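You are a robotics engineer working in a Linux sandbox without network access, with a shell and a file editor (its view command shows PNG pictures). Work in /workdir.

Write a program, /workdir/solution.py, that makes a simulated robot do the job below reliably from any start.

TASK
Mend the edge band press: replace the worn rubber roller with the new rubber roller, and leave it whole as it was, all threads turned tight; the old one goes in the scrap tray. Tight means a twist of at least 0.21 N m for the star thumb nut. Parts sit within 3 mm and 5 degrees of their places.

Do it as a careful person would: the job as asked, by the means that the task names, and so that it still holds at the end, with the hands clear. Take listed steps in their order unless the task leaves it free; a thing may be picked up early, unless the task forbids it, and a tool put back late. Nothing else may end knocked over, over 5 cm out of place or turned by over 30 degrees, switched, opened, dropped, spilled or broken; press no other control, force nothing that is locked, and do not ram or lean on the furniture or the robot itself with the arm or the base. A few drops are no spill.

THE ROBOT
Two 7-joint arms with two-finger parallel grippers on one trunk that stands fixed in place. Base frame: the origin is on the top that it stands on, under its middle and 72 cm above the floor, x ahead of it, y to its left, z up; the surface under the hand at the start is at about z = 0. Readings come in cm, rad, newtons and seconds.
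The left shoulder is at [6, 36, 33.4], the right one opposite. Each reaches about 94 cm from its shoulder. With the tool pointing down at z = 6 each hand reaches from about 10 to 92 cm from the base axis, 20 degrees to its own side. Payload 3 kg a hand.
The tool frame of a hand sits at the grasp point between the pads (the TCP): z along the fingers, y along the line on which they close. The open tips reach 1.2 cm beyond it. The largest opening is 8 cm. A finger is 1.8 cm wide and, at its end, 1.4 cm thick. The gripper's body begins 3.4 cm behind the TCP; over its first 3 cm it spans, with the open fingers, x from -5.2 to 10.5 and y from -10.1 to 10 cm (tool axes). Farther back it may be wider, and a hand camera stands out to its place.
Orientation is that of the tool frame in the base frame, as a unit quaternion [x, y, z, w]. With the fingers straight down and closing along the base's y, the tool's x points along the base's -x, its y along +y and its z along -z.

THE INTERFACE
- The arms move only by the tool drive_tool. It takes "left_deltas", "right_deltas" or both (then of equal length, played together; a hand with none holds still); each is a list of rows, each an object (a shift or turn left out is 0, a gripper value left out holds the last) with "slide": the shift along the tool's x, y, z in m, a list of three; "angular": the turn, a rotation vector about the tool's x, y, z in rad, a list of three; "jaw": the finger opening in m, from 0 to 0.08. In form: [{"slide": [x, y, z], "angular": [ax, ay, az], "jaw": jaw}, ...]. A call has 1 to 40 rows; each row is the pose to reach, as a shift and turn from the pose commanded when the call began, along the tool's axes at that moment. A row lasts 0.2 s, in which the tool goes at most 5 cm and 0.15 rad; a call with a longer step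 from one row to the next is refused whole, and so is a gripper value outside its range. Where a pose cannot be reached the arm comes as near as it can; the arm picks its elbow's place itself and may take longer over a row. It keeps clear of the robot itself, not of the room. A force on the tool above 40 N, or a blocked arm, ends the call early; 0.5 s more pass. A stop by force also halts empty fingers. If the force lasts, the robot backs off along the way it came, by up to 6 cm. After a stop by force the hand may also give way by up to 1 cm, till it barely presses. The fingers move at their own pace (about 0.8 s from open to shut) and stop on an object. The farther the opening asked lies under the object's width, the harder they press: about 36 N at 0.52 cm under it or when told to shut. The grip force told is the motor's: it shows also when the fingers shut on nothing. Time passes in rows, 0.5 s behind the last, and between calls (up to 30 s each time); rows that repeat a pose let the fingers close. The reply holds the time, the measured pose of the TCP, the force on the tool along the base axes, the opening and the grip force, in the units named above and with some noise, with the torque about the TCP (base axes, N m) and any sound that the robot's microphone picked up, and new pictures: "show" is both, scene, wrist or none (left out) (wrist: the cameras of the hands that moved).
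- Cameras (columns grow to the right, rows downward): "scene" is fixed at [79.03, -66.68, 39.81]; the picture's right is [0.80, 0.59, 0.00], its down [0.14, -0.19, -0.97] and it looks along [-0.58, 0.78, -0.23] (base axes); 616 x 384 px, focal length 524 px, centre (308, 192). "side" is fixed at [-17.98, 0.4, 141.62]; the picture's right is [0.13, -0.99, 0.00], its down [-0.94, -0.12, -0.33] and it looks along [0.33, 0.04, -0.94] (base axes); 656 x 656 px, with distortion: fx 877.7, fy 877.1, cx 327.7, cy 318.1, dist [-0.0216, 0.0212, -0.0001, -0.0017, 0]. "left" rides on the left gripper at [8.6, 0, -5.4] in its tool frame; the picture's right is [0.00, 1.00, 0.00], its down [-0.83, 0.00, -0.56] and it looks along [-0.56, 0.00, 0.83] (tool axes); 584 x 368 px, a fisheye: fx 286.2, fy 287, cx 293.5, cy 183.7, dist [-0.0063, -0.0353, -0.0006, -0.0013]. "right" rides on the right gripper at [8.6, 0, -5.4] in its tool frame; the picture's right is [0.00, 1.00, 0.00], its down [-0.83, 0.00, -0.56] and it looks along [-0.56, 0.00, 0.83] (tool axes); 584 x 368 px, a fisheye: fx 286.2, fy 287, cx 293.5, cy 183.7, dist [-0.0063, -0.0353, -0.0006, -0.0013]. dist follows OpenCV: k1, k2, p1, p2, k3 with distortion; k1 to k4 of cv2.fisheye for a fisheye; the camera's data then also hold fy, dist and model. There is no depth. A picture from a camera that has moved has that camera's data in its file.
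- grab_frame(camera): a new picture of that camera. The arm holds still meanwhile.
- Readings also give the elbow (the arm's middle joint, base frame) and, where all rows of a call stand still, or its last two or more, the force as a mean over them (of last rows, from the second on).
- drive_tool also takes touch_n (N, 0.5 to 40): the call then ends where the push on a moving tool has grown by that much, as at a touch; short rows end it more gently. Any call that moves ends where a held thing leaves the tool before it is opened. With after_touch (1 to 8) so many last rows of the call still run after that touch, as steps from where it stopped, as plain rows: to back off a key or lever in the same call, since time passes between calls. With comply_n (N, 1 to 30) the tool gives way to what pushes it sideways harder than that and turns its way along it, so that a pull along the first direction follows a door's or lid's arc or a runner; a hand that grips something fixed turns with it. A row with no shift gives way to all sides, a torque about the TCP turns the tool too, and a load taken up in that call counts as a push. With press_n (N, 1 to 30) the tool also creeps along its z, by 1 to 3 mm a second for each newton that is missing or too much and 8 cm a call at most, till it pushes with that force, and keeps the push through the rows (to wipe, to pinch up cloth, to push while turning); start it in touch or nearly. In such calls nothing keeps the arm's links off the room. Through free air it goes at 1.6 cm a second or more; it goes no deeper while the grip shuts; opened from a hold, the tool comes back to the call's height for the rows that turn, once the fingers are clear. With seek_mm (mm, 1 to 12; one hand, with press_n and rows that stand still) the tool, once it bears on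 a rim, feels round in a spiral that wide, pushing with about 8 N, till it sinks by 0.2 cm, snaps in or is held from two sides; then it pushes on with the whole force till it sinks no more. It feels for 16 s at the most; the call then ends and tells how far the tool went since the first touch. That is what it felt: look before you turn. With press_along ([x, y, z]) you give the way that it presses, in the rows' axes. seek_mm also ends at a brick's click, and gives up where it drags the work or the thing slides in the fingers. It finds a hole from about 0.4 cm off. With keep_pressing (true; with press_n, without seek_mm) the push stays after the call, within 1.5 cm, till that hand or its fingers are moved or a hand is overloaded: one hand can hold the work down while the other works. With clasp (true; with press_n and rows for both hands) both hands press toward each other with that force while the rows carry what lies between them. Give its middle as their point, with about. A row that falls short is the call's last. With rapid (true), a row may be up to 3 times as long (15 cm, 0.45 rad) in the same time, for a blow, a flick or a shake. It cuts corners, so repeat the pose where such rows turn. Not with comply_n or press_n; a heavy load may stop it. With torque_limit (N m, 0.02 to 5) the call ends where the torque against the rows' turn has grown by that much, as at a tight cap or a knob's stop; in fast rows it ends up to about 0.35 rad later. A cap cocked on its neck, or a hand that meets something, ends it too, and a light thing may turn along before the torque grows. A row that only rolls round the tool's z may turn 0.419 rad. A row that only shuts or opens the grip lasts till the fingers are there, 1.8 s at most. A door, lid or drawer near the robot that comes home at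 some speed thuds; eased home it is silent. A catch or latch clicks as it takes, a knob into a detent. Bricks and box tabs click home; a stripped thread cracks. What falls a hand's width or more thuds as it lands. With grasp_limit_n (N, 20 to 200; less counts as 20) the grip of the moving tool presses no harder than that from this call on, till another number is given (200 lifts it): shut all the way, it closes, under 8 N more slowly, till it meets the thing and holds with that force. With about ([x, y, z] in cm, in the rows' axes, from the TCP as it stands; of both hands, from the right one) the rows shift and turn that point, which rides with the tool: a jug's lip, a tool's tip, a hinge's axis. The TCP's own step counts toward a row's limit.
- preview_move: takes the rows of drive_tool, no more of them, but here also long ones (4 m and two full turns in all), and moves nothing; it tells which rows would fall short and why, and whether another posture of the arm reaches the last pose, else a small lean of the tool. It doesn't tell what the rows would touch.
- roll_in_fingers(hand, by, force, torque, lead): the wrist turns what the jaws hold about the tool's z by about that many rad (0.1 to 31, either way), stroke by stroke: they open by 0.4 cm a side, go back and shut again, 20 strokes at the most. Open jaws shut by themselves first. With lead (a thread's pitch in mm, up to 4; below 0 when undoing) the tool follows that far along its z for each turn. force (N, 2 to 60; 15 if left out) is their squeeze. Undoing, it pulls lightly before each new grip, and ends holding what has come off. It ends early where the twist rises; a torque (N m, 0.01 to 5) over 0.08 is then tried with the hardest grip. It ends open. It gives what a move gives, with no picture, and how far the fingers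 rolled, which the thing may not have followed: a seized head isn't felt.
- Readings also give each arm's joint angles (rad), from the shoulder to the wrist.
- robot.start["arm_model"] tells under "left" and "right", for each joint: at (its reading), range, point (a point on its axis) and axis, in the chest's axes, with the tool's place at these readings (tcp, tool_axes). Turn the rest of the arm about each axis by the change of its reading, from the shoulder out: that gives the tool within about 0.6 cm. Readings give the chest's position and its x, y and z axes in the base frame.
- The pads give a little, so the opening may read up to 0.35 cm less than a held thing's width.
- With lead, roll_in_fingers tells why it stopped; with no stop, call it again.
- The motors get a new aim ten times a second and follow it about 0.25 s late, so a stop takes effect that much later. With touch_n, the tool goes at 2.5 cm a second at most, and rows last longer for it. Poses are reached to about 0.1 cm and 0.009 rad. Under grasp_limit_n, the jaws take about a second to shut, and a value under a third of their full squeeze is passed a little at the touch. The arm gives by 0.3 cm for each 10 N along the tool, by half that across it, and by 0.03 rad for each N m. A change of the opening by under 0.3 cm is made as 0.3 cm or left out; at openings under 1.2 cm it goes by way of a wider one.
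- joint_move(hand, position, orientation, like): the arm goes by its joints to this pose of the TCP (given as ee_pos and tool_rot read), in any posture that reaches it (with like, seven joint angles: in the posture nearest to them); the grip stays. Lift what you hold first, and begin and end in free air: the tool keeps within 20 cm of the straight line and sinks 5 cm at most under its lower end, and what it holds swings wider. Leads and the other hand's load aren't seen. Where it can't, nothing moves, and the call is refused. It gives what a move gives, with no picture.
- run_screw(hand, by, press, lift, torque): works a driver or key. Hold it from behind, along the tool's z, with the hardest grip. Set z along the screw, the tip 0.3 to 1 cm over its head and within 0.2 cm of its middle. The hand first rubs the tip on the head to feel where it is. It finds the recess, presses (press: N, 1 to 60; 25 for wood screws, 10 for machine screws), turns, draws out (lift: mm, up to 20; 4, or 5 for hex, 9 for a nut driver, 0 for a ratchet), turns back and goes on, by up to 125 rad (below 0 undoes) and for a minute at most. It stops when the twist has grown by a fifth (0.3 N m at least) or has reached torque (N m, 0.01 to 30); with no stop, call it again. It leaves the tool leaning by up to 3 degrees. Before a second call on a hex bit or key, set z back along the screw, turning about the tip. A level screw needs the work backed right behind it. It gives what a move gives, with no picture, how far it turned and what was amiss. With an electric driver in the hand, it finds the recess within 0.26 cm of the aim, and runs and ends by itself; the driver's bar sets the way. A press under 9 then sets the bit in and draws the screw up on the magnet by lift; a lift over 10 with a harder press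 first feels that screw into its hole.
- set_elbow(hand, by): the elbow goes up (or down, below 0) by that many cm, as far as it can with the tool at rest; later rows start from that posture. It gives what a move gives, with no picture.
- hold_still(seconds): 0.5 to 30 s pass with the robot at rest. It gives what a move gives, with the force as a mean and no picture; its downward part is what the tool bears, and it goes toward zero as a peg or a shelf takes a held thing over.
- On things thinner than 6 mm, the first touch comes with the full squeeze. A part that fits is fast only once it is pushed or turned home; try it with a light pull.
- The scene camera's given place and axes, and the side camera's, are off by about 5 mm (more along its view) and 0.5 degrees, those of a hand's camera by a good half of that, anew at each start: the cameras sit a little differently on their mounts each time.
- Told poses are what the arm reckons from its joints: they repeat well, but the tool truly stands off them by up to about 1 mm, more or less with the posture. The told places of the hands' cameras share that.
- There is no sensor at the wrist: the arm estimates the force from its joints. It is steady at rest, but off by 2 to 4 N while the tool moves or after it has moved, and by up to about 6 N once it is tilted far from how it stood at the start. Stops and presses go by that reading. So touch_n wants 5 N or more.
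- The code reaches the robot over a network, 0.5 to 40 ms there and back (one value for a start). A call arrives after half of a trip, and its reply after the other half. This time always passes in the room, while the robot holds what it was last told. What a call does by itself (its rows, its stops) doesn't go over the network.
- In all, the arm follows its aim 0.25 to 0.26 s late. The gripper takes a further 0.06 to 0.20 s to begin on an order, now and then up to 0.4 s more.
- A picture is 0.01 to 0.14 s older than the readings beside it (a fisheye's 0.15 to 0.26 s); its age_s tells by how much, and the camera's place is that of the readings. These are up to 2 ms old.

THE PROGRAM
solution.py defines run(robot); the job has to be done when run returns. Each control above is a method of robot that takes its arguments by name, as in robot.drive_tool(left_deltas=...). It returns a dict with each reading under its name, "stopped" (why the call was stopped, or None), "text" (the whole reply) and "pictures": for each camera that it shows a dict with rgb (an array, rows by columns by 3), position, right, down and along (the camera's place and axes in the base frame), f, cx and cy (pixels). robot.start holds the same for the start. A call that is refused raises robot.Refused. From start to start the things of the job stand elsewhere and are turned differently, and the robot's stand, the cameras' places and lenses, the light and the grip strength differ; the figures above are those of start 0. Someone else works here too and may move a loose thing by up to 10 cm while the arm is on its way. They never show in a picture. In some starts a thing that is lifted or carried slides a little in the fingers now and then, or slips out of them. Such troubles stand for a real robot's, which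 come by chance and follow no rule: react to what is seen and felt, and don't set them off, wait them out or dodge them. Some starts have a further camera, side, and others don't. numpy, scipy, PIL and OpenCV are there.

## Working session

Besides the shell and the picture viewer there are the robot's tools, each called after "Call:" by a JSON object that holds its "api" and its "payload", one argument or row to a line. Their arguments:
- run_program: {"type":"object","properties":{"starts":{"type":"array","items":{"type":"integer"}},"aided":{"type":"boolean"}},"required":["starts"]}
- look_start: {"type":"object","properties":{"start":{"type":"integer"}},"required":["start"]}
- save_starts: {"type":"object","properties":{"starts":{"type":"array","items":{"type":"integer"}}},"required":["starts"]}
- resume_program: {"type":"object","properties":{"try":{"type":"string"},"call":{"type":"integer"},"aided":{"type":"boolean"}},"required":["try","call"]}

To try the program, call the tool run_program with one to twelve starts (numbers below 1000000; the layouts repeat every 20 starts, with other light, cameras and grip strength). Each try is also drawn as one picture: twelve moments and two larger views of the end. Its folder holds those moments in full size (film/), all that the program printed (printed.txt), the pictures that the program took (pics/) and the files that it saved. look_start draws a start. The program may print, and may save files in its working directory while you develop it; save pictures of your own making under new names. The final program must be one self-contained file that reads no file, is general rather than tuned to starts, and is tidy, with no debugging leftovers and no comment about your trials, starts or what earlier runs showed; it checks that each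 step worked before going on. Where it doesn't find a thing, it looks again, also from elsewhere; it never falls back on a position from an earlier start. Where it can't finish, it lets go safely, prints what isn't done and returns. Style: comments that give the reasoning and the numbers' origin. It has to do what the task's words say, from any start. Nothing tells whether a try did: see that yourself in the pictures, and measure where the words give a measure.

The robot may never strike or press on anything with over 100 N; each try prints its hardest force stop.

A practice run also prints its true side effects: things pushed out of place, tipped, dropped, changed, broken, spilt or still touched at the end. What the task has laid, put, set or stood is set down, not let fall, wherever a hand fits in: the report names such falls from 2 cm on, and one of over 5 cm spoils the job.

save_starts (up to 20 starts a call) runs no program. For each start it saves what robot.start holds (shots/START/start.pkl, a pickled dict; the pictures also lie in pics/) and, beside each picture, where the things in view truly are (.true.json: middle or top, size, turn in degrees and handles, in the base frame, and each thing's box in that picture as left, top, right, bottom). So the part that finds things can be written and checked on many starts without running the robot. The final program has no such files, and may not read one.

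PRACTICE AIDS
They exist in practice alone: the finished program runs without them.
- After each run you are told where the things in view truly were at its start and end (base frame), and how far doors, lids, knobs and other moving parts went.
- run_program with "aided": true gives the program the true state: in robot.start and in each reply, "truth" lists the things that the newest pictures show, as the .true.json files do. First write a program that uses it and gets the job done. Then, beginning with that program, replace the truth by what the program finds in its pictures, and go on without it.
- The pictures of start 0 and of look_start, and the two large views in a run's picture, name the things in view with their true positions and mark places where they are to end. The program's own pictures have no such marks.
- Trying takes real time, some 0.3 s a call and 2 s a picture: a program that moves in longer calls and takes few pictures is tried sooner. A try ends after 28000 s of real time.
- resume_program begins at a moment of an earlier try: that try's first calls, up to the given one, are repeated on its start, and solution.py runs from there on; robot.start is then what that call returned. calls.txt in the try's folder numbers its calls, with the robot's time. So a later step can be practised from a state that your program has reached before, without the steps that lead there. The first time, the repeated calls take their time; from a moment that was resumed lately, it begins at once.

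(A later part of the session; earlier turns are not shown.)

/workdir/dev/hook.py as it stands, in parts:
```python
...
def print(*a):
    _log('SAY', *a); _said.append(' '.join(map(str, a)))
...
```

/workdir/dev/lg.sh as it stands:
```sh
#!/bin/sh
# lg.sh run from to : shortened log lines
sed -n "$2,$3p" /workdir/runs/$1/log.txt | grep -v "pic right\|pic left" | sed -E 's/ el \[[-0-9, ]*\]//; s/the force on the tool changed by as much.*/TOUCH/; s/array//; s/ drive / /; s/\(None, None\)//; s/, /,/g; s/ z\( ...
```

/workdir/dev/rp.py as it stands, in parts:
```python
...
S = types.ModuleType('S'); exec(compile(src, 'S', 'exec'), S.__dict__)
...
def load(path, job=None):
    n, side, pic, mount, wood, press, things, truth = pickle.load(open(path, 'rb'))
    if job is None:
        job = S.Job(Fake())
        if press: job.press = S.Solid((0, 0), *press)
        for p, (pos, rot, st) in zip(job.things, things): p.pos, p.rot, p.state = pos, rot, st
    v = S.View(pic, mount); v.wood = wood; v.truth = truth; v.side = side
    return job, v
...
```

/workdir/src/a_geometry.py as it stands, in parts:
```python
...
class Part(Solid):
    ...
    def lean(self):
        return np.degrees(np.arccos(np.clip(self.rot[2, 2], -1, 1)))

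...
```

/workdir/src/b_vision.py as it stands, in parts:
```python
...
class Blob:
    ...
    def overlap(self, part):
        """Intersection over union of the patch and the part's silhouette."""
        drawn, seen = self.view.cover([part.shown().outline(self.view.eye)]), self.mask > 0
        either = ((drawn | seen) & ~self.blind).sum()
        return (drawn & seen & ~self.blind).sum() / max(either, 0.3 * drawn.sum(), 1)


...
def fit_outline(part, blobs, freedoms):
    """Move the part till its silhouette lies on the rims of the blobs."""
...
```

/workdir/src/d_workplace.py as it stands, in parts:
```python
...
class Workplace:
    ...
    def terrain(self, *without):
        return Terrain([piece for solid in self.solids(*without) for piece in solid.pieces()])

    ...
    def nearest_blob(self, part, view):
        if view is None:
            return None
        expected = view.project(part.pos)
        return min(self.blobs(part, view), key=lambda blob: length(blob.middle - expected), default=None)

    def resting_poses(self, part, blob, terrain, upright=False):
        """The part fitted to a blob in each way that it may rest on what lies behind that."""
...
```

View /workdir/runs/024_start42/film.png

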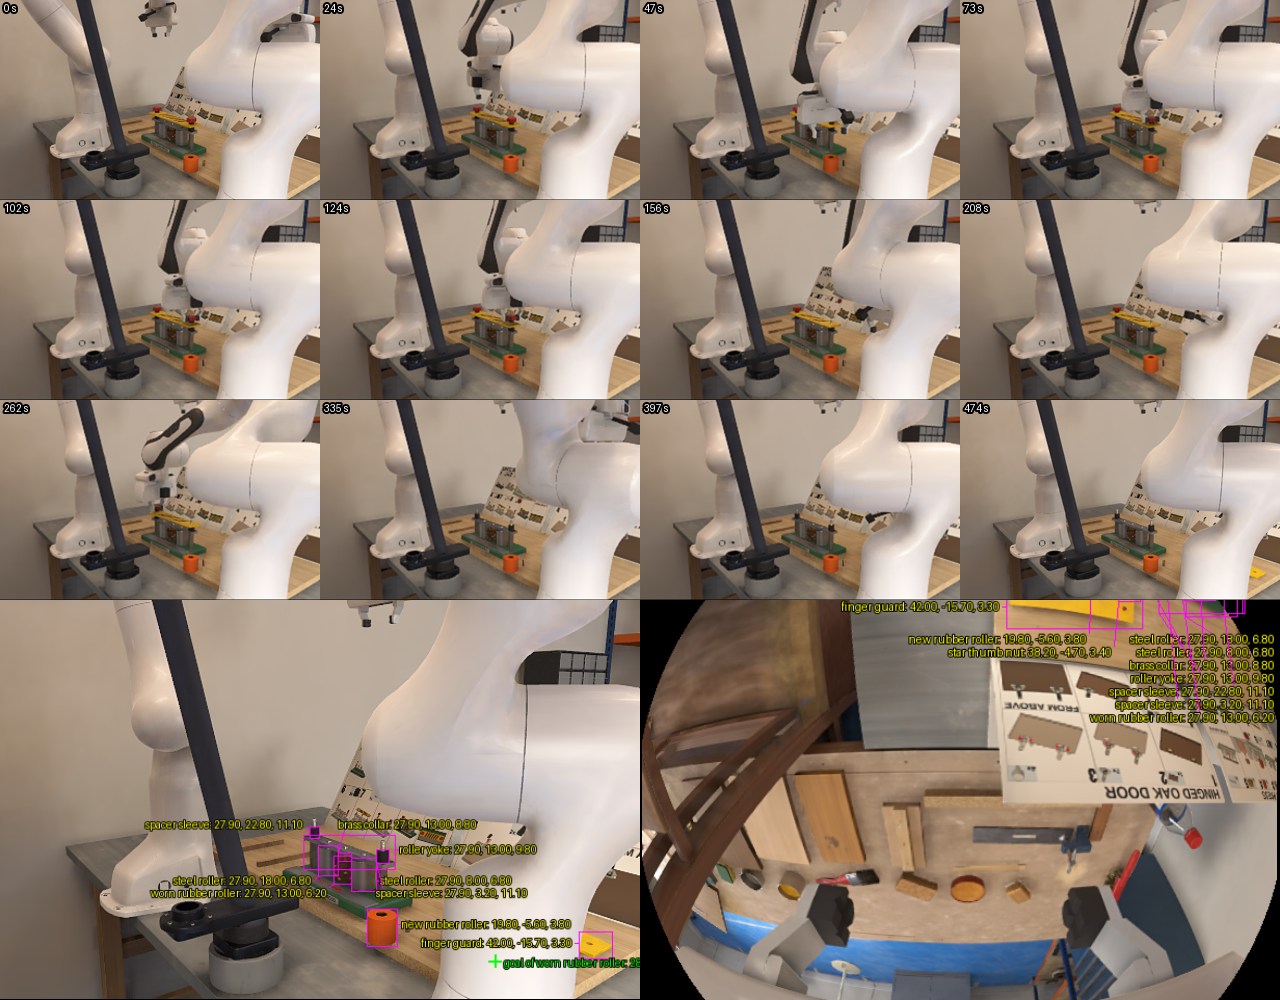

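```bash
cd /workdir; dev/lg.sh 024_start42 117 207 140
```

```text
STEP 143 t306 take_off finger guard
145 t313 r 29 [36.88,3.11,36.02] yaw -0.16 z(-0.424 0.004) F [-0.5,1.0,0.7] gap 4.75 q [0.129,0.719] 
146 t314 joint r 0 [36.88,3.11,36.01] yaw -0.16 z(-0.424 0.004) F [-0.6,1.1,0.8] gap 4.75 q [0.129,0.717] 
149 t317 r 2 [36.88,3.11,36.01] yaw -0.16 z(-0.424 0.004) F [-0.6,0.9,0.7] gap 6.74 q [0.129,0.717] 
151 t320 r 14 [27.89,13.07,15.18] yaw 90.16 F [0.4,-1.0,0.6] gap 6.74 q [0.344,-0.143] 
152 t322 r 4 T [27.87,13.11,13.74] yaw 90.16 F [0.7,-0.1,1.5] gap 6.74 q [0.377,-0.108] 
153 t323 r 2 T [27.87,13.1,13.33] yaw 90.16 F [0.9,0.3,1.6] gap 6.74 q [0.377,-0.105] 
154 t324 r 2 T [27.84,13.08,13.03] yaw 90.16 F [1.4,1.1,1.7] gap 6.74 q [0.38,-0.105] 
155 t326 r 2 [27.85,13.07,13.03] yaw 90.16 F [1.9,1.0,0.7] gap 5.14 q [0.387,-0.098] 
156 t327 r 6 T [27.76,13.06,15.43] yaw 90.16 F [0.1,1.0,-1.3] gap 5.14 q [0.349,-0.141] 
158 t335 r 37 [42.02,-17.95,36.04] yaw 89.84 F [0.2,-0.9,-0.8] gap 5.14 q [-0.08,-1.321] 
159 t338 joint r 0 [42.03,-17.99,36.0] yaw 90.00 z(0.000 1.000) F [-0.3,2.4,1.0] gap 5.14 q [-0.091,-2.426] 
160 t342 joint l 0 [41.98,17.98,35.98] yaw -90.00 z(0.000 -1.000) F [1.6,-0.5,-1.8] gap 7.99 q [-0.073,-2.423] 
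161 t343 l 2 [41.98,17.97,35.98] yaw -90.00 z(0.000 -1.000) F [1.6,-0.3,-1.8] gap 7.99 q [-0.072,-2.421] 
162 t346 r 10 [41.96,-0.05,35.99] yaw 90.00 z(0.000 1.000) F [-0.4,1.1,1.5] gap 4.15 q [0.169,-2.454] the held thing left the too thud
163 t347 r 2 [41.96,-0.06,35.98] yaw 90.00 z(0.000 1.000) F [-0.3,1.0,1.4] gap 7.94 q [0.169,-2.454] 
164 t350 r 10 [41.91,-18.02,35.96] yaw 90.00 z(0.000 1.000) F [0.1,2.5,2.5] gap 7.94 q [-0.072,-2.426] 
165 t352 joint r 0 [42.0,-18.07,35.99] yaw 89.92 F [-0.1,1.1,-0.4] gap 7.94 q [-0.007,-1.297] 
167 t353 r 2 [41.98,-18.03,38.07] yaw 90.00 F [-0.2,1.3,-0.2] gap 7.94 q [-0.003,-1.295] 
168 t354 joint r 0 [41.98,-18.03,38.04] yaw 89.92 F [0.2,0.8,1.0] gap 7.94 q [0.483,-1.098] 
170 t358 r 14 [56.02,-35.95,54.06] yaw 0.11 F [1.2,0.6,0.1] gap 7.94 q [0.103,0.012] 
171 t359 joint r 0 [55.99,-36.02,53.98] yaw 0.11 F [0.9,1.0,1.0] gap 7.94 q [0.672,0.089] 
172 t360 l 2 [41.98,17.96,35.97] yaw -90.06 z(-0.001 -1.000) F [1.4,-0.6,-1.7] gap 7.99 q [-0.072,-2.421] 
173 t361 l 2 [41.98,17.97,35.98] yaw -90.06 z(-0.001 -1.000) F [1.4,-0.6,-1.7] gap 7.99 q [-0.072,-2.421] 
174 t364 joint l 0 [42.01,17.99,36.04] yaw -90.00 F [-1.2,-0.2,-1.9] gap 7.99 q [-0.003,-1.297] 
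176 t365 l 2 [41.97,17.99,37.99] yaw -90.16 F [0.5,1.3,-1.9] gap 7.99 q [-0.003,-1.292] 
177 t366 joint l 0 [41.99,17.94,38.02] yaw -90.00 F [1.4,1.0,-0.9] gap 7.99 q [0.494,-1.093] 
179 t370 l 14 [56.05,36.04,53.92] yaw -0.00 F [0.4,0.8,-1.3] gap 7.99 q [0.112,0.012] 
180 t371 joint l 0 [56.01,35.97,54.03] yaw -0.11 F [-0.1,0.9,0.6] gap 7.99 q [0.628,0.082] 
SAY Trying again,as the finger guard slipped out of the fingers.
181 t374 joint r 0 [41.41,-0.7,54.0] yaw 45.13 F [1.0,-0.3,0.1] gap 7.94 q [0.817,0.0] 
183 t377 r 8 [36.8,3.15,35.99] yaw 0.05 z(-0.424 -0.004) F [1.3,1.8,2.7] gap 7.94 q [0.777,0.714] 
187 t381 r 9 [41.16,0.78,15.13] yaw -0.00 F [-0.5,0.4,1.2] gap 7.94 q [0.787,0.808] 
191 t384 r 5 [47.32,-8.69,15.16] yaw 13.89 F [-1.3,1.2,0.1] gap 7.94 q [0.618,0.333] 
195 t388 r 12 [48.07,-9.26,15.09] yaw 89.35 F [-0.6,1.9,0.8] gap 7.94 q [0.473,-0.965] 
BEST 0.97 askew
EXAM finger guard True askew [47.54 -8.88 2.96] lean 25 yaw -165.94 ('TRUE',[47.5,-9.0,3.1],155,104.0,'err',([ 0.04, 0.12,-0.14]))
198 t392 r 2 [48.06,-9.26,15.08] yaw 89.35 F [-0.6,1.9,0.7] gap 0.0 q [0.473,-0.963] 
200 t397 r 20 [46.92,-9.07,7.04] yaw -46.16 F [0.4,0.4,-0.8] gap 0.0 q [0.866,1.208] 
201 t399 r 7 T [46.93,-9.02,5.07] yaw -46.16 F [-0.1,0.9,0.9] gap 0.0 q [0.843,1.183] 
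202 t401 r 6 T [46.99,-9.04,4.3] yaw -46.16 F [-0.3,0.1,1.9] gap 0.0 q [0.834,1.173] 
203 t402 r 3 [46.95,-9.03,7.05] yaw -46.05 F [0.6,1.5,0.1] gap 0.0 q [0.864,1.208] 
DRAGGED finger guard [47.5 -8.9 3. ] True
205 t404 r 10 [46.75,-9.08,16.07] yaw 14.14 F [0.7,-0.5,-0.3] gap 0.0 q [0.744,0.321] 
209 t409 r 12 [47.53,-9.66,16.05] yaw 89.19 F [-0.1,0.4,0.5] gap 0.0 q [0.614,-0.995] 
BEST 1.04 level
EXAM finger guard True askew [48.16 -8.76 2.05] lean 0 yaw -169.89 ('TRUE',[48.2,-8.8,2.1],180,100.0,'err',([-0.04, 0.04,-0.05]))
212 t412 r 2 [47.53,-9.66,16.04] yaw 89.03 F [-0.2,0.5,0.4] gap 5.98 q [0.614,-0.993] 
214 t414 r 5 [48.61,-11.18,6.74] yaw 100.14 F [-0.1,0.5,0.8] gap 5.98 q [0.581,-1.258] 
215 t415 r 6 T [48.59,-11.2,3.79] yaw 100.14 F [0.4,0.3,2.2] gap 5.98 q [0.571,-1.262] 
216 t416 r 2 T [48.63,-11.24,3.43] yaw 99.98 F [0.4,-0.2,1.4] gap 5.98 q [0.567,-1.264] 
217 t417 r 2 T [48.56,-11.28,3.17] yaw 100.14 F [0.6,-0.1,1.7] gap 5.98 q [0.565,-1.264] 
218 t419 r 2 [48.58,-11.22,3.18] yaw 99.98 F [0.0,-0.3,0.7] gap 5.11 q [0.583,-1.246] 
219 t420 r 2 T [48.56,-11.2,3.75] yaw 99.98 F [0.3,-0.7,-1.0] gap 5.11 q [0.583,-1.246] 
221 t425 r 24 [42.08,-18.07,28.79] yaw 90.32 F [0.4,-0.4,0.4] gap 5.81 q [0.574,-1.073] thud
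DROP finger guard [ 42.1 -15.6 27.7]
222 t426 r 2 [42.08,-18.07,28.78] yaw 90.32 F [0.3,-0.5,0.5] gap 7.99 q [0.574,-1.073] 
224 t428 r 5 [42.09,-18.12,37.92] yaw 90.32 F [0.4,-0.4,0.7] gap 7.99 q [0.571,-1.075] 
226 t431 r 14 [56.1,-36.0,53.99] yaw -0.11 F [-0.5,0.2,0.3] gap 7.99 q [0.192,0.024] 
227 t433 joint r 0 [55.97,-36.01,53.99] yaw -0.00 F [-0.5,0.4,2.0] gap 7.99 q [0.663,0.091] 
228 t434 l 2 [56.0,35.99,54.03] yaw -0.11 F [0.1,0.9,0.3] gap 7.99 q [0.625,0.082] 
SAY Trying again,as the finger guard slipped out of the fingers.
229 t436 joint r 0 [41.37,-0.66,53.98] yaw 44.77 F [0.2,0.3,1.0] gap 7.99 q [0.792,0.005] 
231 t439 r 8 [36.85,3.16,36.0] yaw 0.34 z(-0.424 -0.001) F [-0.7,0.8,1.5] gap 7.99 q [0.754,0.705] 
235 t443 r 10 [44.03,-6.76,12.3] yaw -0.34 F [-1.1,0.0,0.1] gap 7.99 q [0.681,0.648] 
239 t446 r 4 [38.37,-4.94,15.33] yaw 0.11 F [1.3,0.6,0.7] gap 7.99 q [0.74,0.773] 
EXAM star nut False askew [37.31 -4.88 6. ] lean 0 yaw 101.45 ('TRUE',[38.2,-4.7,3.4],90,69.0,'err',([-0.89,-0.18, 2.6 ]))
243 t450 r 9 [36.91,3.13,36.03] yaw 0.11 z(-0.424 -0.000) F [-0.2,1.5,1.7] gap 7.99 q [0.731,0.709] 
247 t453 r 6 [29.86,13.05,36.04] yaw 0.11 z(-0.424 -0.000) F [0.3,0.5,1.1] gap 7.99 q [0.834,0.908] 
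251 t456 r 6 [43.91,15.14,35.89] yaw 0.11 z(-0.424 -0.000) F [-0.1,0.8,1.3] gap 7.99 q [0.794,0.812] 
255 t460 r 11 [35.85,-10.89,36.07] yaw 0.09 z(-0.424 0.002) F [0.8,1.8,0.5] gap 7.99 q [0.634,0.532] 
259 t465 r 13 [36.97,25.08,35.92] yaw -0.42 z(-0.424 -0.000) F [-0.5,-1.3,2.6] gap 7.99 q [0.906,1.019] 
SAY Stopped,as the star nut is not to be found. Not done: finger guard taken off,spacer sleeve taken off,spacer sleeve taken off,yoke taken 
263 t468 r 5 [36.94,25.09,38.02] yaw -0.23 F [1.0,1.0,0.0] gap 7.99 q [1.058,1.121] 
265 t473 r 23 [55.97,-36.1,53.96] yaw -0.23 F [0.0,1.5,1.0] gap 7.99 q [0.559,0.077] 
266 t474 joint r 0 [55.97,-36.05,54.0] yaw -0.23 F [-0.1,1.1,1.2] gap 7.99 q [0.63,0.089] 
```

```bash
cd /workdir; n=$(grep -n "stopped on its way" runs/024_start26/log.txt | head -1 | cut -d: -f1); dev/lg.sh 024_start26 $((n-32)) $((n+3)) 190; grep -n "^TEXT" runs/024_start26/log.txt | cut -c1-500
```

```text
263 t471 r 12 [24.41,3.06,13.45] yaw 59.75 F [-0.7,1.1,-0.6] gap 5.61 q [0.632,0.12] 
BEST 0.73 level
EXAM worn roller True askew [24.03 2.05 4. ] lean 90 yaw 92.11 ('TRUE',[24.3,2.3,4.0],90,4.0,'err',([-0.27,-0.25,-0. ]))
267 t478 r 12 [26.91,-7.07,14.58] yaw 141.57 F [0.3,0.4,0.0] gap 5.61 q [0.668,-1.62] 
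EXAM scrap tray True level [26.99 -7.47 3.55] lean 0 yaw -38.89 ('TRUE',[27.2,-7.6,3.6],0,51.0,'err',([-0.21, 0.13,-0.05]))
271 t481 r 5 [23.57,2.79,13.63] yaw 119.90 F [-0.3,1.0,-0.3] gap 5.61 q [0.682,-0.923] 
275 t487 r 16 [23.36,1.42,13.63] yaw -134.97 F [0.7,0.6,0.1] gap 5.61 q [0.73,-2.796] 
BEST 0.59 askew
EXAM worn roller False askew [24.03 2.05 4. ] lean 90 yaw 92.11 ('TRUE',[24.3,2.3,4.0],90,4.0,'err',([-0.27,-0.25,-0. ]))
279 t498 r 32 [31.88,7.99,36.05] yaw 0.29 z(-0.420 0.003) F [-0.6,1.4,1.0] gap 5.61 q [0.461,0.822] 
280 t499 joint r 0 [31.87,7.99,36.04] yaw 0.40 z(-0.420 0.002) F [-0.6,1.3,1.0] gap 5.61 q [0.461,0.82] 
284 t503 r 10 [25.28,2.94,13.39] yaw -15.06 F [-2.2,1.6,0.4] gap 5.61 q [0.532,1.426] 
288 t505 r 2 [24.89,1.61,13.5] yaw -15.06 F [-0.6,0.3,0.2] gap 5.61 q [0.529,1.386] 
292 t510 r 12 [24.41,2.75,13.44] yaw 60.10 F [-1.4,0.6,0.8] gap 5.61 q [0.569,0.11] 
BEST 0.76 askew
EXAM worn roller True askew [23.35 1.73 5.52] lean 65 yaw 77.89 ('TRUE',[24.3,2.3,4.0],90,4.0,'err',([-0.95,-0.57, 1.52]))
295 t515 r 2 [24.41,2.74,13.43] yaw 60.00 F [-1.4,0.6,0.8] gap 5.91 q [0.569,0.112] 
297 t518 r 9 [23.36,1.72,10.78] yaw 104.59 z(-0.123 0.486) F [0.2,0.4,-0.9] gap 5.91 q [-0.271,-0.887] 
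298 t520 r 10 T [23.39,1.74,6.16] yaw 104.06 z(-0.126 0.482) F [0.1,1.5,-0.1] gap 5.91 q [0.016,-0.981] 
299 t521 r 2 T [23.33,1.64,5.79] yaw 104.54 z(-0.126 0.487) F [-1.1,0.9,-0.5] gap 5.91 q [0.028,-0.997] 
300 t522 r 2 T [23.36,1.82,5.48] yaw 104.08 z(-0.119 0.485) F [-0.3,0.4,-0.1] gap 5.91 q [0.056,-0.998] 
301 t524 r 2 [23.36,1.77,5.5] yaw 104.15 z(-0.118 0.484) F [-0.7,-6.0,7.9] gap 4.35 q [0.056,-0.998] 
302 t525 r 2 T [23.33,1.77,6.04] yaw 104.15 z(-0.118 0.484) F [0.4,0.3,-2.2] gap 4.35 q [0.033,-0.984] 
304 t528 r 18 [34.29,-12.56,8.79] yaw 109.70 z(-0.007 0.025) F [-0.7,0.5,-0.6] gap 4.32 q [-0.387,-1.025] the force on the tool passed its limit at 58 N (the readings 
SAY Trying again,as the right hand was stopped on its way.
TEXT time: 528.5 | left_ee_pos: [56.0,35.96,53.99] | left_tool_rot: [0.002,1.0,0.002,0.001] | left_force: [-0.7,-1.0,-0.5] | left_wrist_torque: [-0.07,-0.32,0.02] | left_finger_gap: 8.0 | le
305 t529 r 2 T [34.36,-12.42,9.35] yaw 109.62 z(-0.004 0.032) F [-0.3,0.9,-0.3] gap 4.32 q [-0.456,-1.108] 
307 t531 r 5 [34.44,-12.92,6.26] yaw 109.62 z(0.002 0.028) F [-0.8,0.9,-0.3] gap 4.35 q [-0.154,-0.794] the force on the tool passed its limit at 40 N (the readings 
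254:TEXT time: 528.5 | left_ee_pos: [56.0, 35.96, 53.99] | left_tool_rot: [0.002, 1.0, 0.002, 0.001] | left_force: [-0.7, -1.0, -0.5] | left_wrist_torque: [-0.07, -0.32, 0.02] | left_finger_gap: 8.0 | left_finger_force: 0.0 | left_joint angles: [0.644, -0.202, -0.56, 1.724, -0.112, 1.588, 0.086] | left_elbow: [9.0, 39.21, 65.8] | right_ee_pos: [34.29, -12.56, 8.79] | right_tool_rot: [0.818, -0.576, -0.01, -0.008] | right_force: [-0.7, 0.5, -0.6] | right_wrist_torque: [-0.06, -0.14, -0.01] | righ
```

```bash
cd /workdir; sed -n 247,262p runs/024_start26/log.txt | cut -c1-220; grep -n -E "^(SAY|DROP|DRAGGED|STEP|EXAM)" runs/024_start26/log.txt | sed -n '12,60p' | sed -E "s/, 'err'.*//; s/ +/ /g" | cut -c1-150
```

```text
298 t520 drive r 10 T [23.39, 1.74, 6.16] yaw 104.06 z(-0.126 0.482) F [0.1, 1.5, -0.1] gap 5.91 q [0.016, -0.981] el [28, -29, 57]  
299 t521 drive r 2 T [23.33, 1.64, 5.79] yaw 104.54 z(-0.126 0.487) F [-1.1, 0.9, -0.5] gap 5.91 q [0.028, -0.997] el [28, -29, 57]  
300 t522 drive r 2 T [23.36, 1.82, 5.48] yaw 104.08 z(-0.119 0.485) F [-0.3, 0.4, -0.1] gap 5.91 q [0.056, -0.998] el [28, -29, 56]  
301 t524 drive r 2  [23.36, 1.77, 5.5] yaw 104.15 z(-0.118 0.484) F [-0.7, -6.0, 7.9] gap 4.35 q [0.056, -0.998] el [28, -29, 57]  
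302 t525 drive r 2 T [23.33, 1.77, 6.04] yaw 104.15 z(-0.118 0.484) F [0.4, 0.3, -2.2] gap 4.35 q [0.033, -0.984] el [27, -29, 57]  
304 t528 drive r 18  [34.29, -12.56, 8.79] yaw 109.70 z(-0.007 0.025) F [-0.7, 0.5, -0.6] gap 4.32 q [-0.387, -1.025] el [16, -33, 64] the force on the tool passed its limit at 58 N (the readings 
SAY Trying again, as the right hand was stopped on its way.
TEXT time: 528.5 | left_ee_pos: [56.0, 35.96, 53.99] | left_tool_rot: [0.002, 1.0, 0.002, 0.001] | left_force: [-0.7, -1.0, -0.5] | left_wrist_torque: [-0.07, -0.32, 0.02] | left_finger_gap: 8.0 | left_finger_force: 0.0 
305 t529 drive r 2 T [34.36, -12.42, 9.35] yaw 109.62 z(-0.004 0.032) F [-0.3, 0.9, -0.3] gap 4.32 q [-0.456, -1.108] el [15, -32, 64]  
307 t531 drive r 5  [34.44, -12.92, 6.26] yaw 109.62 z(0.002 0.028) F [-0.8, 0.9, -0.3] gap 4.35 q [-0.154, -0.794] el [20, -33, 63] the force on the tool passed its limit at 40 N (the readings 
308 t532 drive r 17 T [34.43, -12.94, 6.25] yaw 109.62 z(0.001 0.026) F [-1.2, 0.3, 2.2] gap 4.35 q [-0.152, -0.792] el [20, -33, 63] the force on the tool changed by as much as was asked; the c 
309 t533 drive r 26 T [34.42, -12.94, 6.25] yaw 109.62 z(0.001 0.026) F [-1.0, 0.9, 1.8] gap 4.32 q [-0.152, -0.794] el [20, -33, 63] the force on the tool changed by as much as was asked; the c 
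310 pic right
INHAND release worn roller [ 0.54 -0.09  1.47] tilt 52
311 t534 drive r 2  [34.41, -12.94, 6.25] yaw 109.62 z(0.001 0.026) F [-0.6, 1.0, 0.7] gap 5.63 q [-0.152, -0.792] el [20, -33, 63]  
312 t536 drive r 5  [34.44, -12.88, 11.01] yaw 109.62 z(0.001 0.029) F [-1.3, 0.8, 0.3] gap 5.63 q [-0.538, -1.478] el [10, -29, 65]  
156:STEP 183 t361 take_off yoke
175:STEP 204 t390 take_off brass collar
193:STEP 224 t419 scrap worn roller
202:EXAM scrap tray True level [27.06 -7.31 3.55] lean 0 yaw -38.68 ('TRUE', [27.2, -7.4, 3.6], 0, 51.0
211:DROP worn roller [25.1 4.5 14. ]
212:SAY Trying again, as the worn roller slipped out of the fingers.
224:EXAM worn roller True askew [24.03 2.05 4. ] lean 90 yaw 92.11 ('TRUE', [24.3, 2.3, 4.0], 90, 4.0
227:EXAM scrap tray True level [26.99 -7.47 3.55] lean 0 yaw -38.89 ('TRUE', [27.2, -7.6, 3.6], 0, 51.0
233:EXAM worn roller False askew [24.03 2.05 4. ] lean 90 yaw 92.11 ('TRUE', [24.3, 2.3, 4.0], 90, 4.0
244:EXAM worn roller True askew [23.35 1.73 5.52] lean 65 yaw 77.89 ('TRUE', [24.3, 2.3, 4.0], 90, 4.0
253:SAY Trying again, as the right hand was stopped on its way.
270:EXAM scrap tray False level [26.99 -7.47 3.55] lean 0 yaw -38.89 ('TRUE', [36.6, -22.1, 3.6], 0, 38.0
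279:EXAM scrap tray True level [ 36.56 -22.15 3.55] lean 0 yaw -51.76 ('TRUE', [36.6, -22.1, 3.6], 0, 38.0
282:EXAM scrap tray True level [ 36.67 -22.27 3.55] lean 0 yaw -51.88 ('TRUE', [36.6, -22.1, 3.6], 0, 38.0
288:EXAM worn roller True askew [ 33.67 -13.94 5.27] lean 38 yaw -96.06 ('TRUE', [34.3, -13.8, 4.7], 60, -4.0
294:DRAGGED worn roller [ 33.7 -13.9 5.3] True
300:EXAM worn roller True askew [ 34.05 -14.15 5.01] lean 45 yaw -173.76 ('TRUE', [34.3, -13.8, 4.7], 60, -4.0
305:SAY Trying again, as something is in the way of the fingers at the worn roller.
312:EXAM scrap tray True level [ 36.65 -22.3 3.55] lean 0 yaw -52.02 ('TRUE', [36.6, -22.1, 3.6], 0, 38.0
318:EXAM worn roller True askew [ 34.06 -14.14 5.02] lean 47 yaw -168.17 ('TRUE', [34.4, -13.8, 4.7], 59, -3.0
323:SAY Trying again, as something is in the way of the fingers at the worn roller.
330:EXAM scrap tray True level [ 36.72 -22.4 3.55] lean 0 yaw -52.47 ('TRUE', [36.7, -22.2, 3.6], 0, 37.0
336:EXAM worn roller True askew [ 34.09 -14.24 5.02] lean 46 yaw -175.01 ('TRUE', [34.4, -13.9, 4.6], 61, 2.0
341:SAY Trying again, as something is in the way of the fingers at the worn roller.
349:EXAM scrap tray True level [ 36.79 -22.67 3.55] lean 0 yaw -53.66 ('TRUE', [36.8, -22.5, 3.6], 0, 36.0
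355:EXAM worn roller True askew [ 32.48 -15.88 4.01] lean 50 yaw -53.62 ('TRUE', [32.3, -15.5, 4.0], 90, 15.0
372:EXAM scrap tray True level [ 36.58 -22.45 3.55] lean 0 yaw -53.62 ('TRUE', [36.8, -22.5, 3.6], 0, 36.0
378:EXAM worn roller True level [30.08 -3.37 3.8 ] lean 0 yaw -1.63 ('TRUE', [30.2, -3.4, 3.8], 0, 67.0
394:EXAM scrap tray True level [ 36.62 -22.39 3.55] lean 0 yaw -53.53 ('TRUE', [36.8, -22.5, 3.6], 0, 36.0
397:EXAM worn roller True level [ 36.55 -22.36 4.2 ] lean 0 yaw 0.25 ('TRUE', [36.6, -22.4, 4.2], 0, 18.0
398:STEP 481 t767 put_on new roller
407:EXAM new roller True level [14.93 1.41 3.8 ] lean 0 yaw -2.33 ('TRUE', [15.1, 1.4, 3.8], 0, 167.0
414:SAY Trying again, as the fingers did not close on the new roller as they should.
424:EXAM new roller True level [17.97 1.34 3.8 ] lean 0 yaw -1.42 ('TRUE', [18.1, 1.3, 3.8], 0, 167.0
430:EXAM new roller True level [17.95 1.34 3.8 ] lean 0 yaw -2.56 ('TRUE', [18.1, 1.3, 3.8], 0, 167.0
447:STEP 539 t850 put_on brass collar
455:EXAM brass collar True level [42.76 -6.14 2.4 ] lean 0 yaw -4.75 ('TRUE', [42.8, -6.1, 2.4], 0, -148.0
464:DROP brass collar [37.1 0.7 5.4]
465:SAY Trying again, as the brass collar slipped out of the fingers.
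475:EXAM star nut True askew [37.85 -0.97 2.87] lean 76 yaw 166.52 ('TRUE', [38.9, -1.2, 2.9], 0, 166.0
483:EXAM brass collar True askew [39.7 -1.47 4.62] lean 43 yaw -3.20 ('TRUE', [39.8, -1.4, 4.5], 0, -140.0
492:EXAM brass collar True askew [39.72 -1.51 4.74] lean 25 yaw -1.48 ('TRUE', [39.8, -1.4, 4.5], 0, -140.0
514:EXAM brass collar True level [30.89 -1.88 2.4 ] lean 0 yaw 4.80 ('TRUE', [31.0, -1.9, 2.4], 0, -125.0
530:STEP 639 t983 put_on yoke
538:EXAM yoke True level [35.76 18.05 2.2 ] lean 0 yaw 0.62 ('TRUE', [35.9, 18.1, 2.2], 0, -89.0
547:DROP yoke [31. 18. 7.4]
548:SAY Trying again, as the yoke slipped out of the fingers.
558:EXAM yoke True level [34.82 18.06 2.2 ] lean 0 yaw 0.83 ('TRUE', [34.9, 18.1, 2.2], 0, -89.0
564:EXAM yoke True level [34.83 18.05 2.2 ] lean 0 yaw 0.80 ('TRUE', [34.9, 18.1, 2.2], 0, -89.0
```

```bash
cd /workdir; dev/lg.sh 024_start26 558 590 150; echo; n=$(grep -n "DROP yoke" runs/024_start36/log.txt | head -1 | cut -d: -f1); sed -n "$n,+135p" runs/024_start36/log.txt | grep -E "^(SAY|DROP|DRAGGED|STEP|EXAM|FEEL)" | sed -E "s/, 'err'.*//; s/ +/ /g" | cut -c1-150
```

```text
EXAM yoke True level [34.82 18.06 2.2 ] lean 0 yaw 0.83 ('TRUE',[34.9,18.1,2.2],0,-89.0,'err',([-0.08,-0.04,-0. ]))
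677 t1026 r 12 [22.78,18.01,19.01] yaw 0.11 F [0.0,0.2,0.7] gap 3.98 q [1.347,1.251] 
PRESS [22.818 17.967] -0.022 [ 0.15 0.02 -0.15] [ 0.44 -0.17 -0.15]
681 t1029 r 5 [34.11,18.05,15.04] yaw 0.80 F [-0.1,1.8,-0.5] gap 3.98 q [1.234,1.009] 
EXAM yoke True level [34.83 18.05 2.2 ] lean 0 yaw 0.80 ('TRUE',[34.9,18.1,2.2],0,-89.0,'err',([-0.07,-0.05,-0. ]))
684 t1033 r 2 [34.08,18.05,15.04] yaw 0.80 F [-0.2,1.8,-0.5] gap 0.0 q [1.234,1.011] 
686 t1034 r 5 [35.53,18.04,5.8] yaw 15.74 F [-1.4,1.0,0.8] gap 0.0 q [1.148,0.747] 
687 t1036 r 6 T [35.54,18.02,4.17] yaw 15.63 F [-1.1,0.2,0.6] gap 0.0 q [1.145,0.747] 
688 t1038 r 6 T [35.57,18.09,3.77] yaw 15.74 F [-1.6,-3.2,6.7] gap 0.0 q [1.143,0.745] 
689 t1039 r 3 [35.53,18.01,5.37] yaw 15.63 F [-1.1,-0.2,-1.5] gap 0.0 q [1.147,0.749] 
DRAGGED yoke [34.8 18.1 2.2] True
691 t1041 r 5 [34.07,18.03,15.17] yaw 1.03 F [-0.8,0.8,-0.1] gap 0.0 q [1.22,1.025] 
EXAM yoke True level [34.79 18.05 2.2 ] lean 0 yaw 0.83 ('TRUE',[34.9,18.1,2.2],0,-89.0,'err',([-0.11,-0.05,-0. ]))
694 t1044 r 2 [34.08,18.04,15.15] yaw 1.03 F [-0.8,0.8,-0.1] gap 0.0 q [1.22,1.023] 
696 t1046 r 6 [35.51,18.02,5.73] yaw 30.49 F [-1.2,0.4,0.2] gap 0.0 q [1.112,0.501] 
697 t1047 r 6 T [35.47,18.05,4.15] yaw 30.49 F [-0.1,0.8,0.4] gap 0.0 q [1.11,0.501] 
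698 t1049 r 6 T [35.5,18.14,3.75] yaw 30.38 F [-1.7,-1.6,6.7] gap 0.0 q [1.11,0.503] 
699 t1050 r 3 [35.46,18.07,5.33] yaw 30.49 F [0.0,1.1,-0.2] gap 0.0 q [1.11,0.504] 
DRAGGED yoke [34.8 18. 2.2] True
701 t1052 r 6 [34.01,17.99,15.2] yaw 0.80 F [1.0,1.4,0.6] gap 0.0 q [1.236,1.021] 
EXAM yoke True level [34.81 18.09 2.2 ] lean 0 yaw 0.77 ('TRUE',[34.9,18.1,2.2],0,-89.0,'err',([-0.09,-0.01,-0. ]))
704 t1055 r 2 [34.02,18.0,15.18] yaw 0.92 F [1.0,1.4,0.5] gap 0.0 q [1.236,1.019] 
706 t1057 r 5 [35.57,18.19,5.71] yaw 15.87 F [-0.4,0.3,0.4] gap 0.0 q [1.138,0.74] 
707 t1059 r 6 T [35.55,18.09,4.17] yaw 15.74 F [-1.5,0.9,0.9] gap 0.0 q [1.136,0.74] 
708 t1060 r 6 T [35.6,18.2,3.77] yaw 15.87 F [-2.5,-1.8,6.6] gap 0.0 q [1.157,0.724] 
709 t1062 r 3 [35.55,18.13,5.39] yaw 15.74 F [-1.7,0.0,-0.6] gap 0.0 q [1.159,0.726] 
DRAGGED yoke [34.8 18.1 2.2] True
711 t1063 r 5 [34.1,18.15,15.16] yaw 0.69 F [-0.2,0.6,-0.7] gap 0.0 q [1.243,1.021] 

DROP yoke [34. 13. 9.8]
SAY Trying again, as the yoke slipped out of the fingers.
EXAM yoke True level [31.75 12.81 4.2 ] lean 0 yaw -0.06 ('TRUE', [31.8, 12.8, 4.2], 0, -90.0
FEELYOKE False level [31.75 12.81 4.2 ] 0
EXAM yoke True askew [31.73 12.88 4.36] lean 2 yaw -0.30 ('TRUE', [31.8, 12.8, 4.2], 0, -90.0
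DRAGGED yoke [31.7 12.9 4.4] True
FEELYOKE False askew [31.73 12.88 4.36] 2
EXAM yoke True askew [31.38 12.55 3.89] lean 27 yaw 0.40 ('TRUE', [31.8, 12.8, 4.2], 0, -90.0
DRAGGED yoke [40.8 12.6 3.9] True
EXAM yoke True level [33.87 12.85 2.2 ] lean 0 yaw -0.10 ('TRUE', [34.0, 12.8, 3.1], 49, -90.0
DRAGGED yoke [41.2 12.8 2.2] True
EXAM yoke True level [33.82 12.87 2.2 ] lean 0 yaw -0.08 ('TRUE', [34.0, 12.9, 3.1], 50, -90.0
DRAGGED yoke [41.1 12.9 2.2] True
EXAM yoke True askew [33.8 13.13 3.14] lean 45 yaw -0.13 ('TRUE', [33.9, 12.8, 3.1], 50, -90.0
SAY Trying again, as there is no room to grip the yoke.
EXAM yoke True askew [33.52 13.25 2.73] lean 86 yaw -0.31 ('TRUE', [33.9, 12.8, 3.1], 50, -90.0
DRAGGED yoke [33.5 13.3 2.7] True
EXAM yoke True level [34.27 12.78 2.2 ] lean 0 yaw -0.01 ('TRUE', [34.3, 12.8, 2.2], 0, -90.0
DRAGGED yoke [40.9 12.8 2.2] True
EXAM yoke True level [40.32 12.6 2.2 ] lean 0 yaw 10.57 ('TRUE', [40.4, 12.6, 2.2], 0, -80.0
```

```bash
cd /workdir; n=$(grep -n "passed its limit" runs/024_start41/log.txt | head -1 | cut -d: -f1); dev/lg.sh 024_start41 $((n-26)) $((n+22)) 170
```

```text
15 t15 r 6 [23.81,22.71,18.96] yaw 0.34 F [-0.3,1.5,-1.8] gap 7.99 q [0.895,1.408] 
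19 t20 r 14 [22.78,17.64,18.5] yaw 90.16 F [-0.7,0.7,-1.2] gap 7.99 q [0.609,-0.117] 
23 t24 r 14 [22.85,22.72,19.03] yaw -179.77 F [-1.1,-0.4,0.2] gap 7.99 q [0.506,-1.534] 
27 t27 r 5 [21.75,11.68,20.93] yaw -180.00 F [-0.1,0.9,-2.7] gap 7.99 q [0.154,-1.796] 
PRESS [22.885 18.05 ] 0.252 [ 0.18 -0.11 -0.05] [ 0.79 -0.17 0.31]
31 t34 r 26 [22.9,18.04,19.03] yaw 0.23 F [0.7,0.5,-0.6] gap 7.99 q [0.719,1.412] 
STEP 33 t34 stand_new_roller
35 t38 r 8 [21.19,-0.58,15.45] yaw 30.13 F [0.9,0.8,-1.2] gap 7.99 q [0.618,0.522] 
39 t43 r 12 [20.21,-0.08,15.43] yaw 104.95 F [1.4,0.8,-1.5] gap 7.99 q [0.775,-0.73] 
BEST 0.98 askew
EXAM new roller True askew [19.85 -0.97 3.76] lean 1 yaw 87.87 ('TRUE',[19.9,-1.0,3.8],0,-90.0,'err',([-0.05, 0.03,-0.04]))
42 t48 r 2 [20.22,-0.08,15.43] yaw 104.79 F [1.5,0.8,-1.5] gap 7.39 q [0.775,-0.728] 
44 t50 r 4 [19.8,-0.99,8.55] yaw 100.30 F [0.2,0.8,-0.3] gap 7.39 q [0.737,-0.443] 
45 t52 r 6 T [19.93,-0.96,5.75] yaw 99.82 F [1.2,3.1,0.1] gap 7.39 q [0.796,-0.311] 
46 t52 r 1 T [19.84,-0.94,5.43] yaw 99.82 F [0.3,1.6,-0.3] gap 7.39 q [0.82,-0.284] 
47 t53 r 2 T [19.88,-0.98,5.19] yaw 99.82 F [-1.0,1.3,-0.2] gap 7.39 q [0.827,-0.276] 
48 t55 r 2 [19.89,-0.97,5.19] yaw 99.82 F [-1.0,1.4,-0.2] gap 4.32 q [0.826,-0.279] 
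49 t57 r 6 T [19.88,-1.03,7.84] yaw 99.82 F [0.4,2.7,-3.2] gap 4.32 q [0.738,-0.401] 
51 t59 r 6 [24.26,-0.57,7.01] yaw 100.14 F [-1.7,-0.1,2.4] gap 5.02 q [0.689,-0.468] the force on the tool passed its limit at 40 N (the readings 
DROP new roller [24.3 -0.6 5.6]
SAY Trying again,as the new roller slipped out of the fingers.
52 t60 r 2 [24.24,-0.58,7.02] yaw 99.98 F [-1.0,0.4,1.4] gap 5.61 q [0.691,-0.466] 
53 t61 r 3 [24.24,-0.62,9.86] yaw 99.98 F [-0.5,1.4,-1.4] gap 5.61 q [0.642,-0.569] 
55 t63 r 3 [24.06,0.35,13.44] yaw 104.95 F [-0.4,0.7,-1.4] gap 5.61 q [0.644,-0.738] 
59 t68 r 14 [23.32,-0.77,13.44] yaw -164.71 F [-0.1,0.8,-2.0] gap 5.61 q [0.724,-2.334] 
BEST 1.03 level
EXAM new roller True level [22.87 -0.71 3.8 ] lean 0 yaw -2.56 ('TRUE',[22.9,-0.7,3.8],0,-90.0,'err',([-0.03,-0.01,-0. ]))
STEP 61 t68 take_off star nut
63 t78 r 29 [31.89,8.06,36.05] yaw -0.26 z(-0.420 -0.005) F [-0.3,1.6,0.2] gap 5.61 q [0.438,0.84] 
64 t80 joint r 0 [31.88,8.06,36.04] yaw -0.15 z(-0.420 -0.005) F [-0.3,1.5,0.1] gap 5.61 q [0.438,0.838] 
67 t82 r 2 [31.88,8.06,36.04] yaw -0.15 z(-0.420 -0.005) F [-0.3,1.6,0.2] gap 4.52 q [0.438,0.838] 
69 t84 r 9 [22.89,8.31,17.32] yaw -17.02 F [0.0,1.6,-1.9] gap 4.52 q [0.592,1.538] 
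70 t86 r 6 T [22.97,8.18,14.84] yaw -17.02 F [0.0,-1.0,-0.5] gap 4.52 q [0.602,1.604] 
71 t87 r 2 T [22.88,8.22,14.48] yaw -17.02 F [0.4,1.5,-0.6] gap 4.52 q [0.602,1.6] 
72 t88 r 2 T [22.97,8.29,14.24] yaw -16.55 F [0.3,1.4,0.3] gap 4.52 q [0.602,1.599] 
73 t89 r 2 [22.95,8.2,14.2] yaw -16.55 F [-1.3,0.0,0.5] gap 3.07 q [0.606,1.609] 
74 t95 r 17 [22.92,8.15,14.3] yaw -101.20 F [-2.8,-1.4,0.5] gap 3.07 q [-0.127,-2.796] 
75 t102 r 27 [22.94,8.12,14.39] yaw -77.50 F [-4.9,-7.4,4.7] gap 3.07 q [-0.173,-3.157] 
```

```bash
cd /workdir; ls runs/024_start41/v00[34]*; cat > /tmp/t.py <<'EOF'
import sys; sys.path.insert(0,'/workdir/dev')
from rp import *
np.set_printoptions(precision=2,suppress=True)
job,v1=load('runs/024_start41/v0037.pkl'); _,v2=load('runs/024_start41/v0041.pkl',job)
p=job.new; T=job.terrain(p)
b=[job.nearest_blob(p,v) for v in (v1,v2)]
for pose in job.resting_poses(p,b[0],T):
    o=S.fit_outline(pose,b[1:],2); print(pose.pos,round(pose.lean()),o.pos,round(b[0].overlap(pose),2),round(b[1].overlap(o),2))
EOF
python /tmp/t.py
```

```text
runs/024_start41/v0033.pkl
runs/024_start41/v0037.pkl
runs/024_start41/v0041.pkl
[19.04 -1.45  5.8 ] 0 [20.17 -1.95  5.8 ] 0.77 0.76
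[19.05 -1.43  6.  ] 90 [19.92 -1.8   6.  ] 0.72 0.77
[19.05 -1.43  6.  ] 90 [19.92 -1.8   6.  ] 0.72 0.77
[19.19 -1.37  6.  ] 90 [20.15 -1.92  6.  ] 0.77 0.71
[19.1  -1.25  6.  ] 90 [20.25 -1.85  6.  ] 0.77 0.72
```

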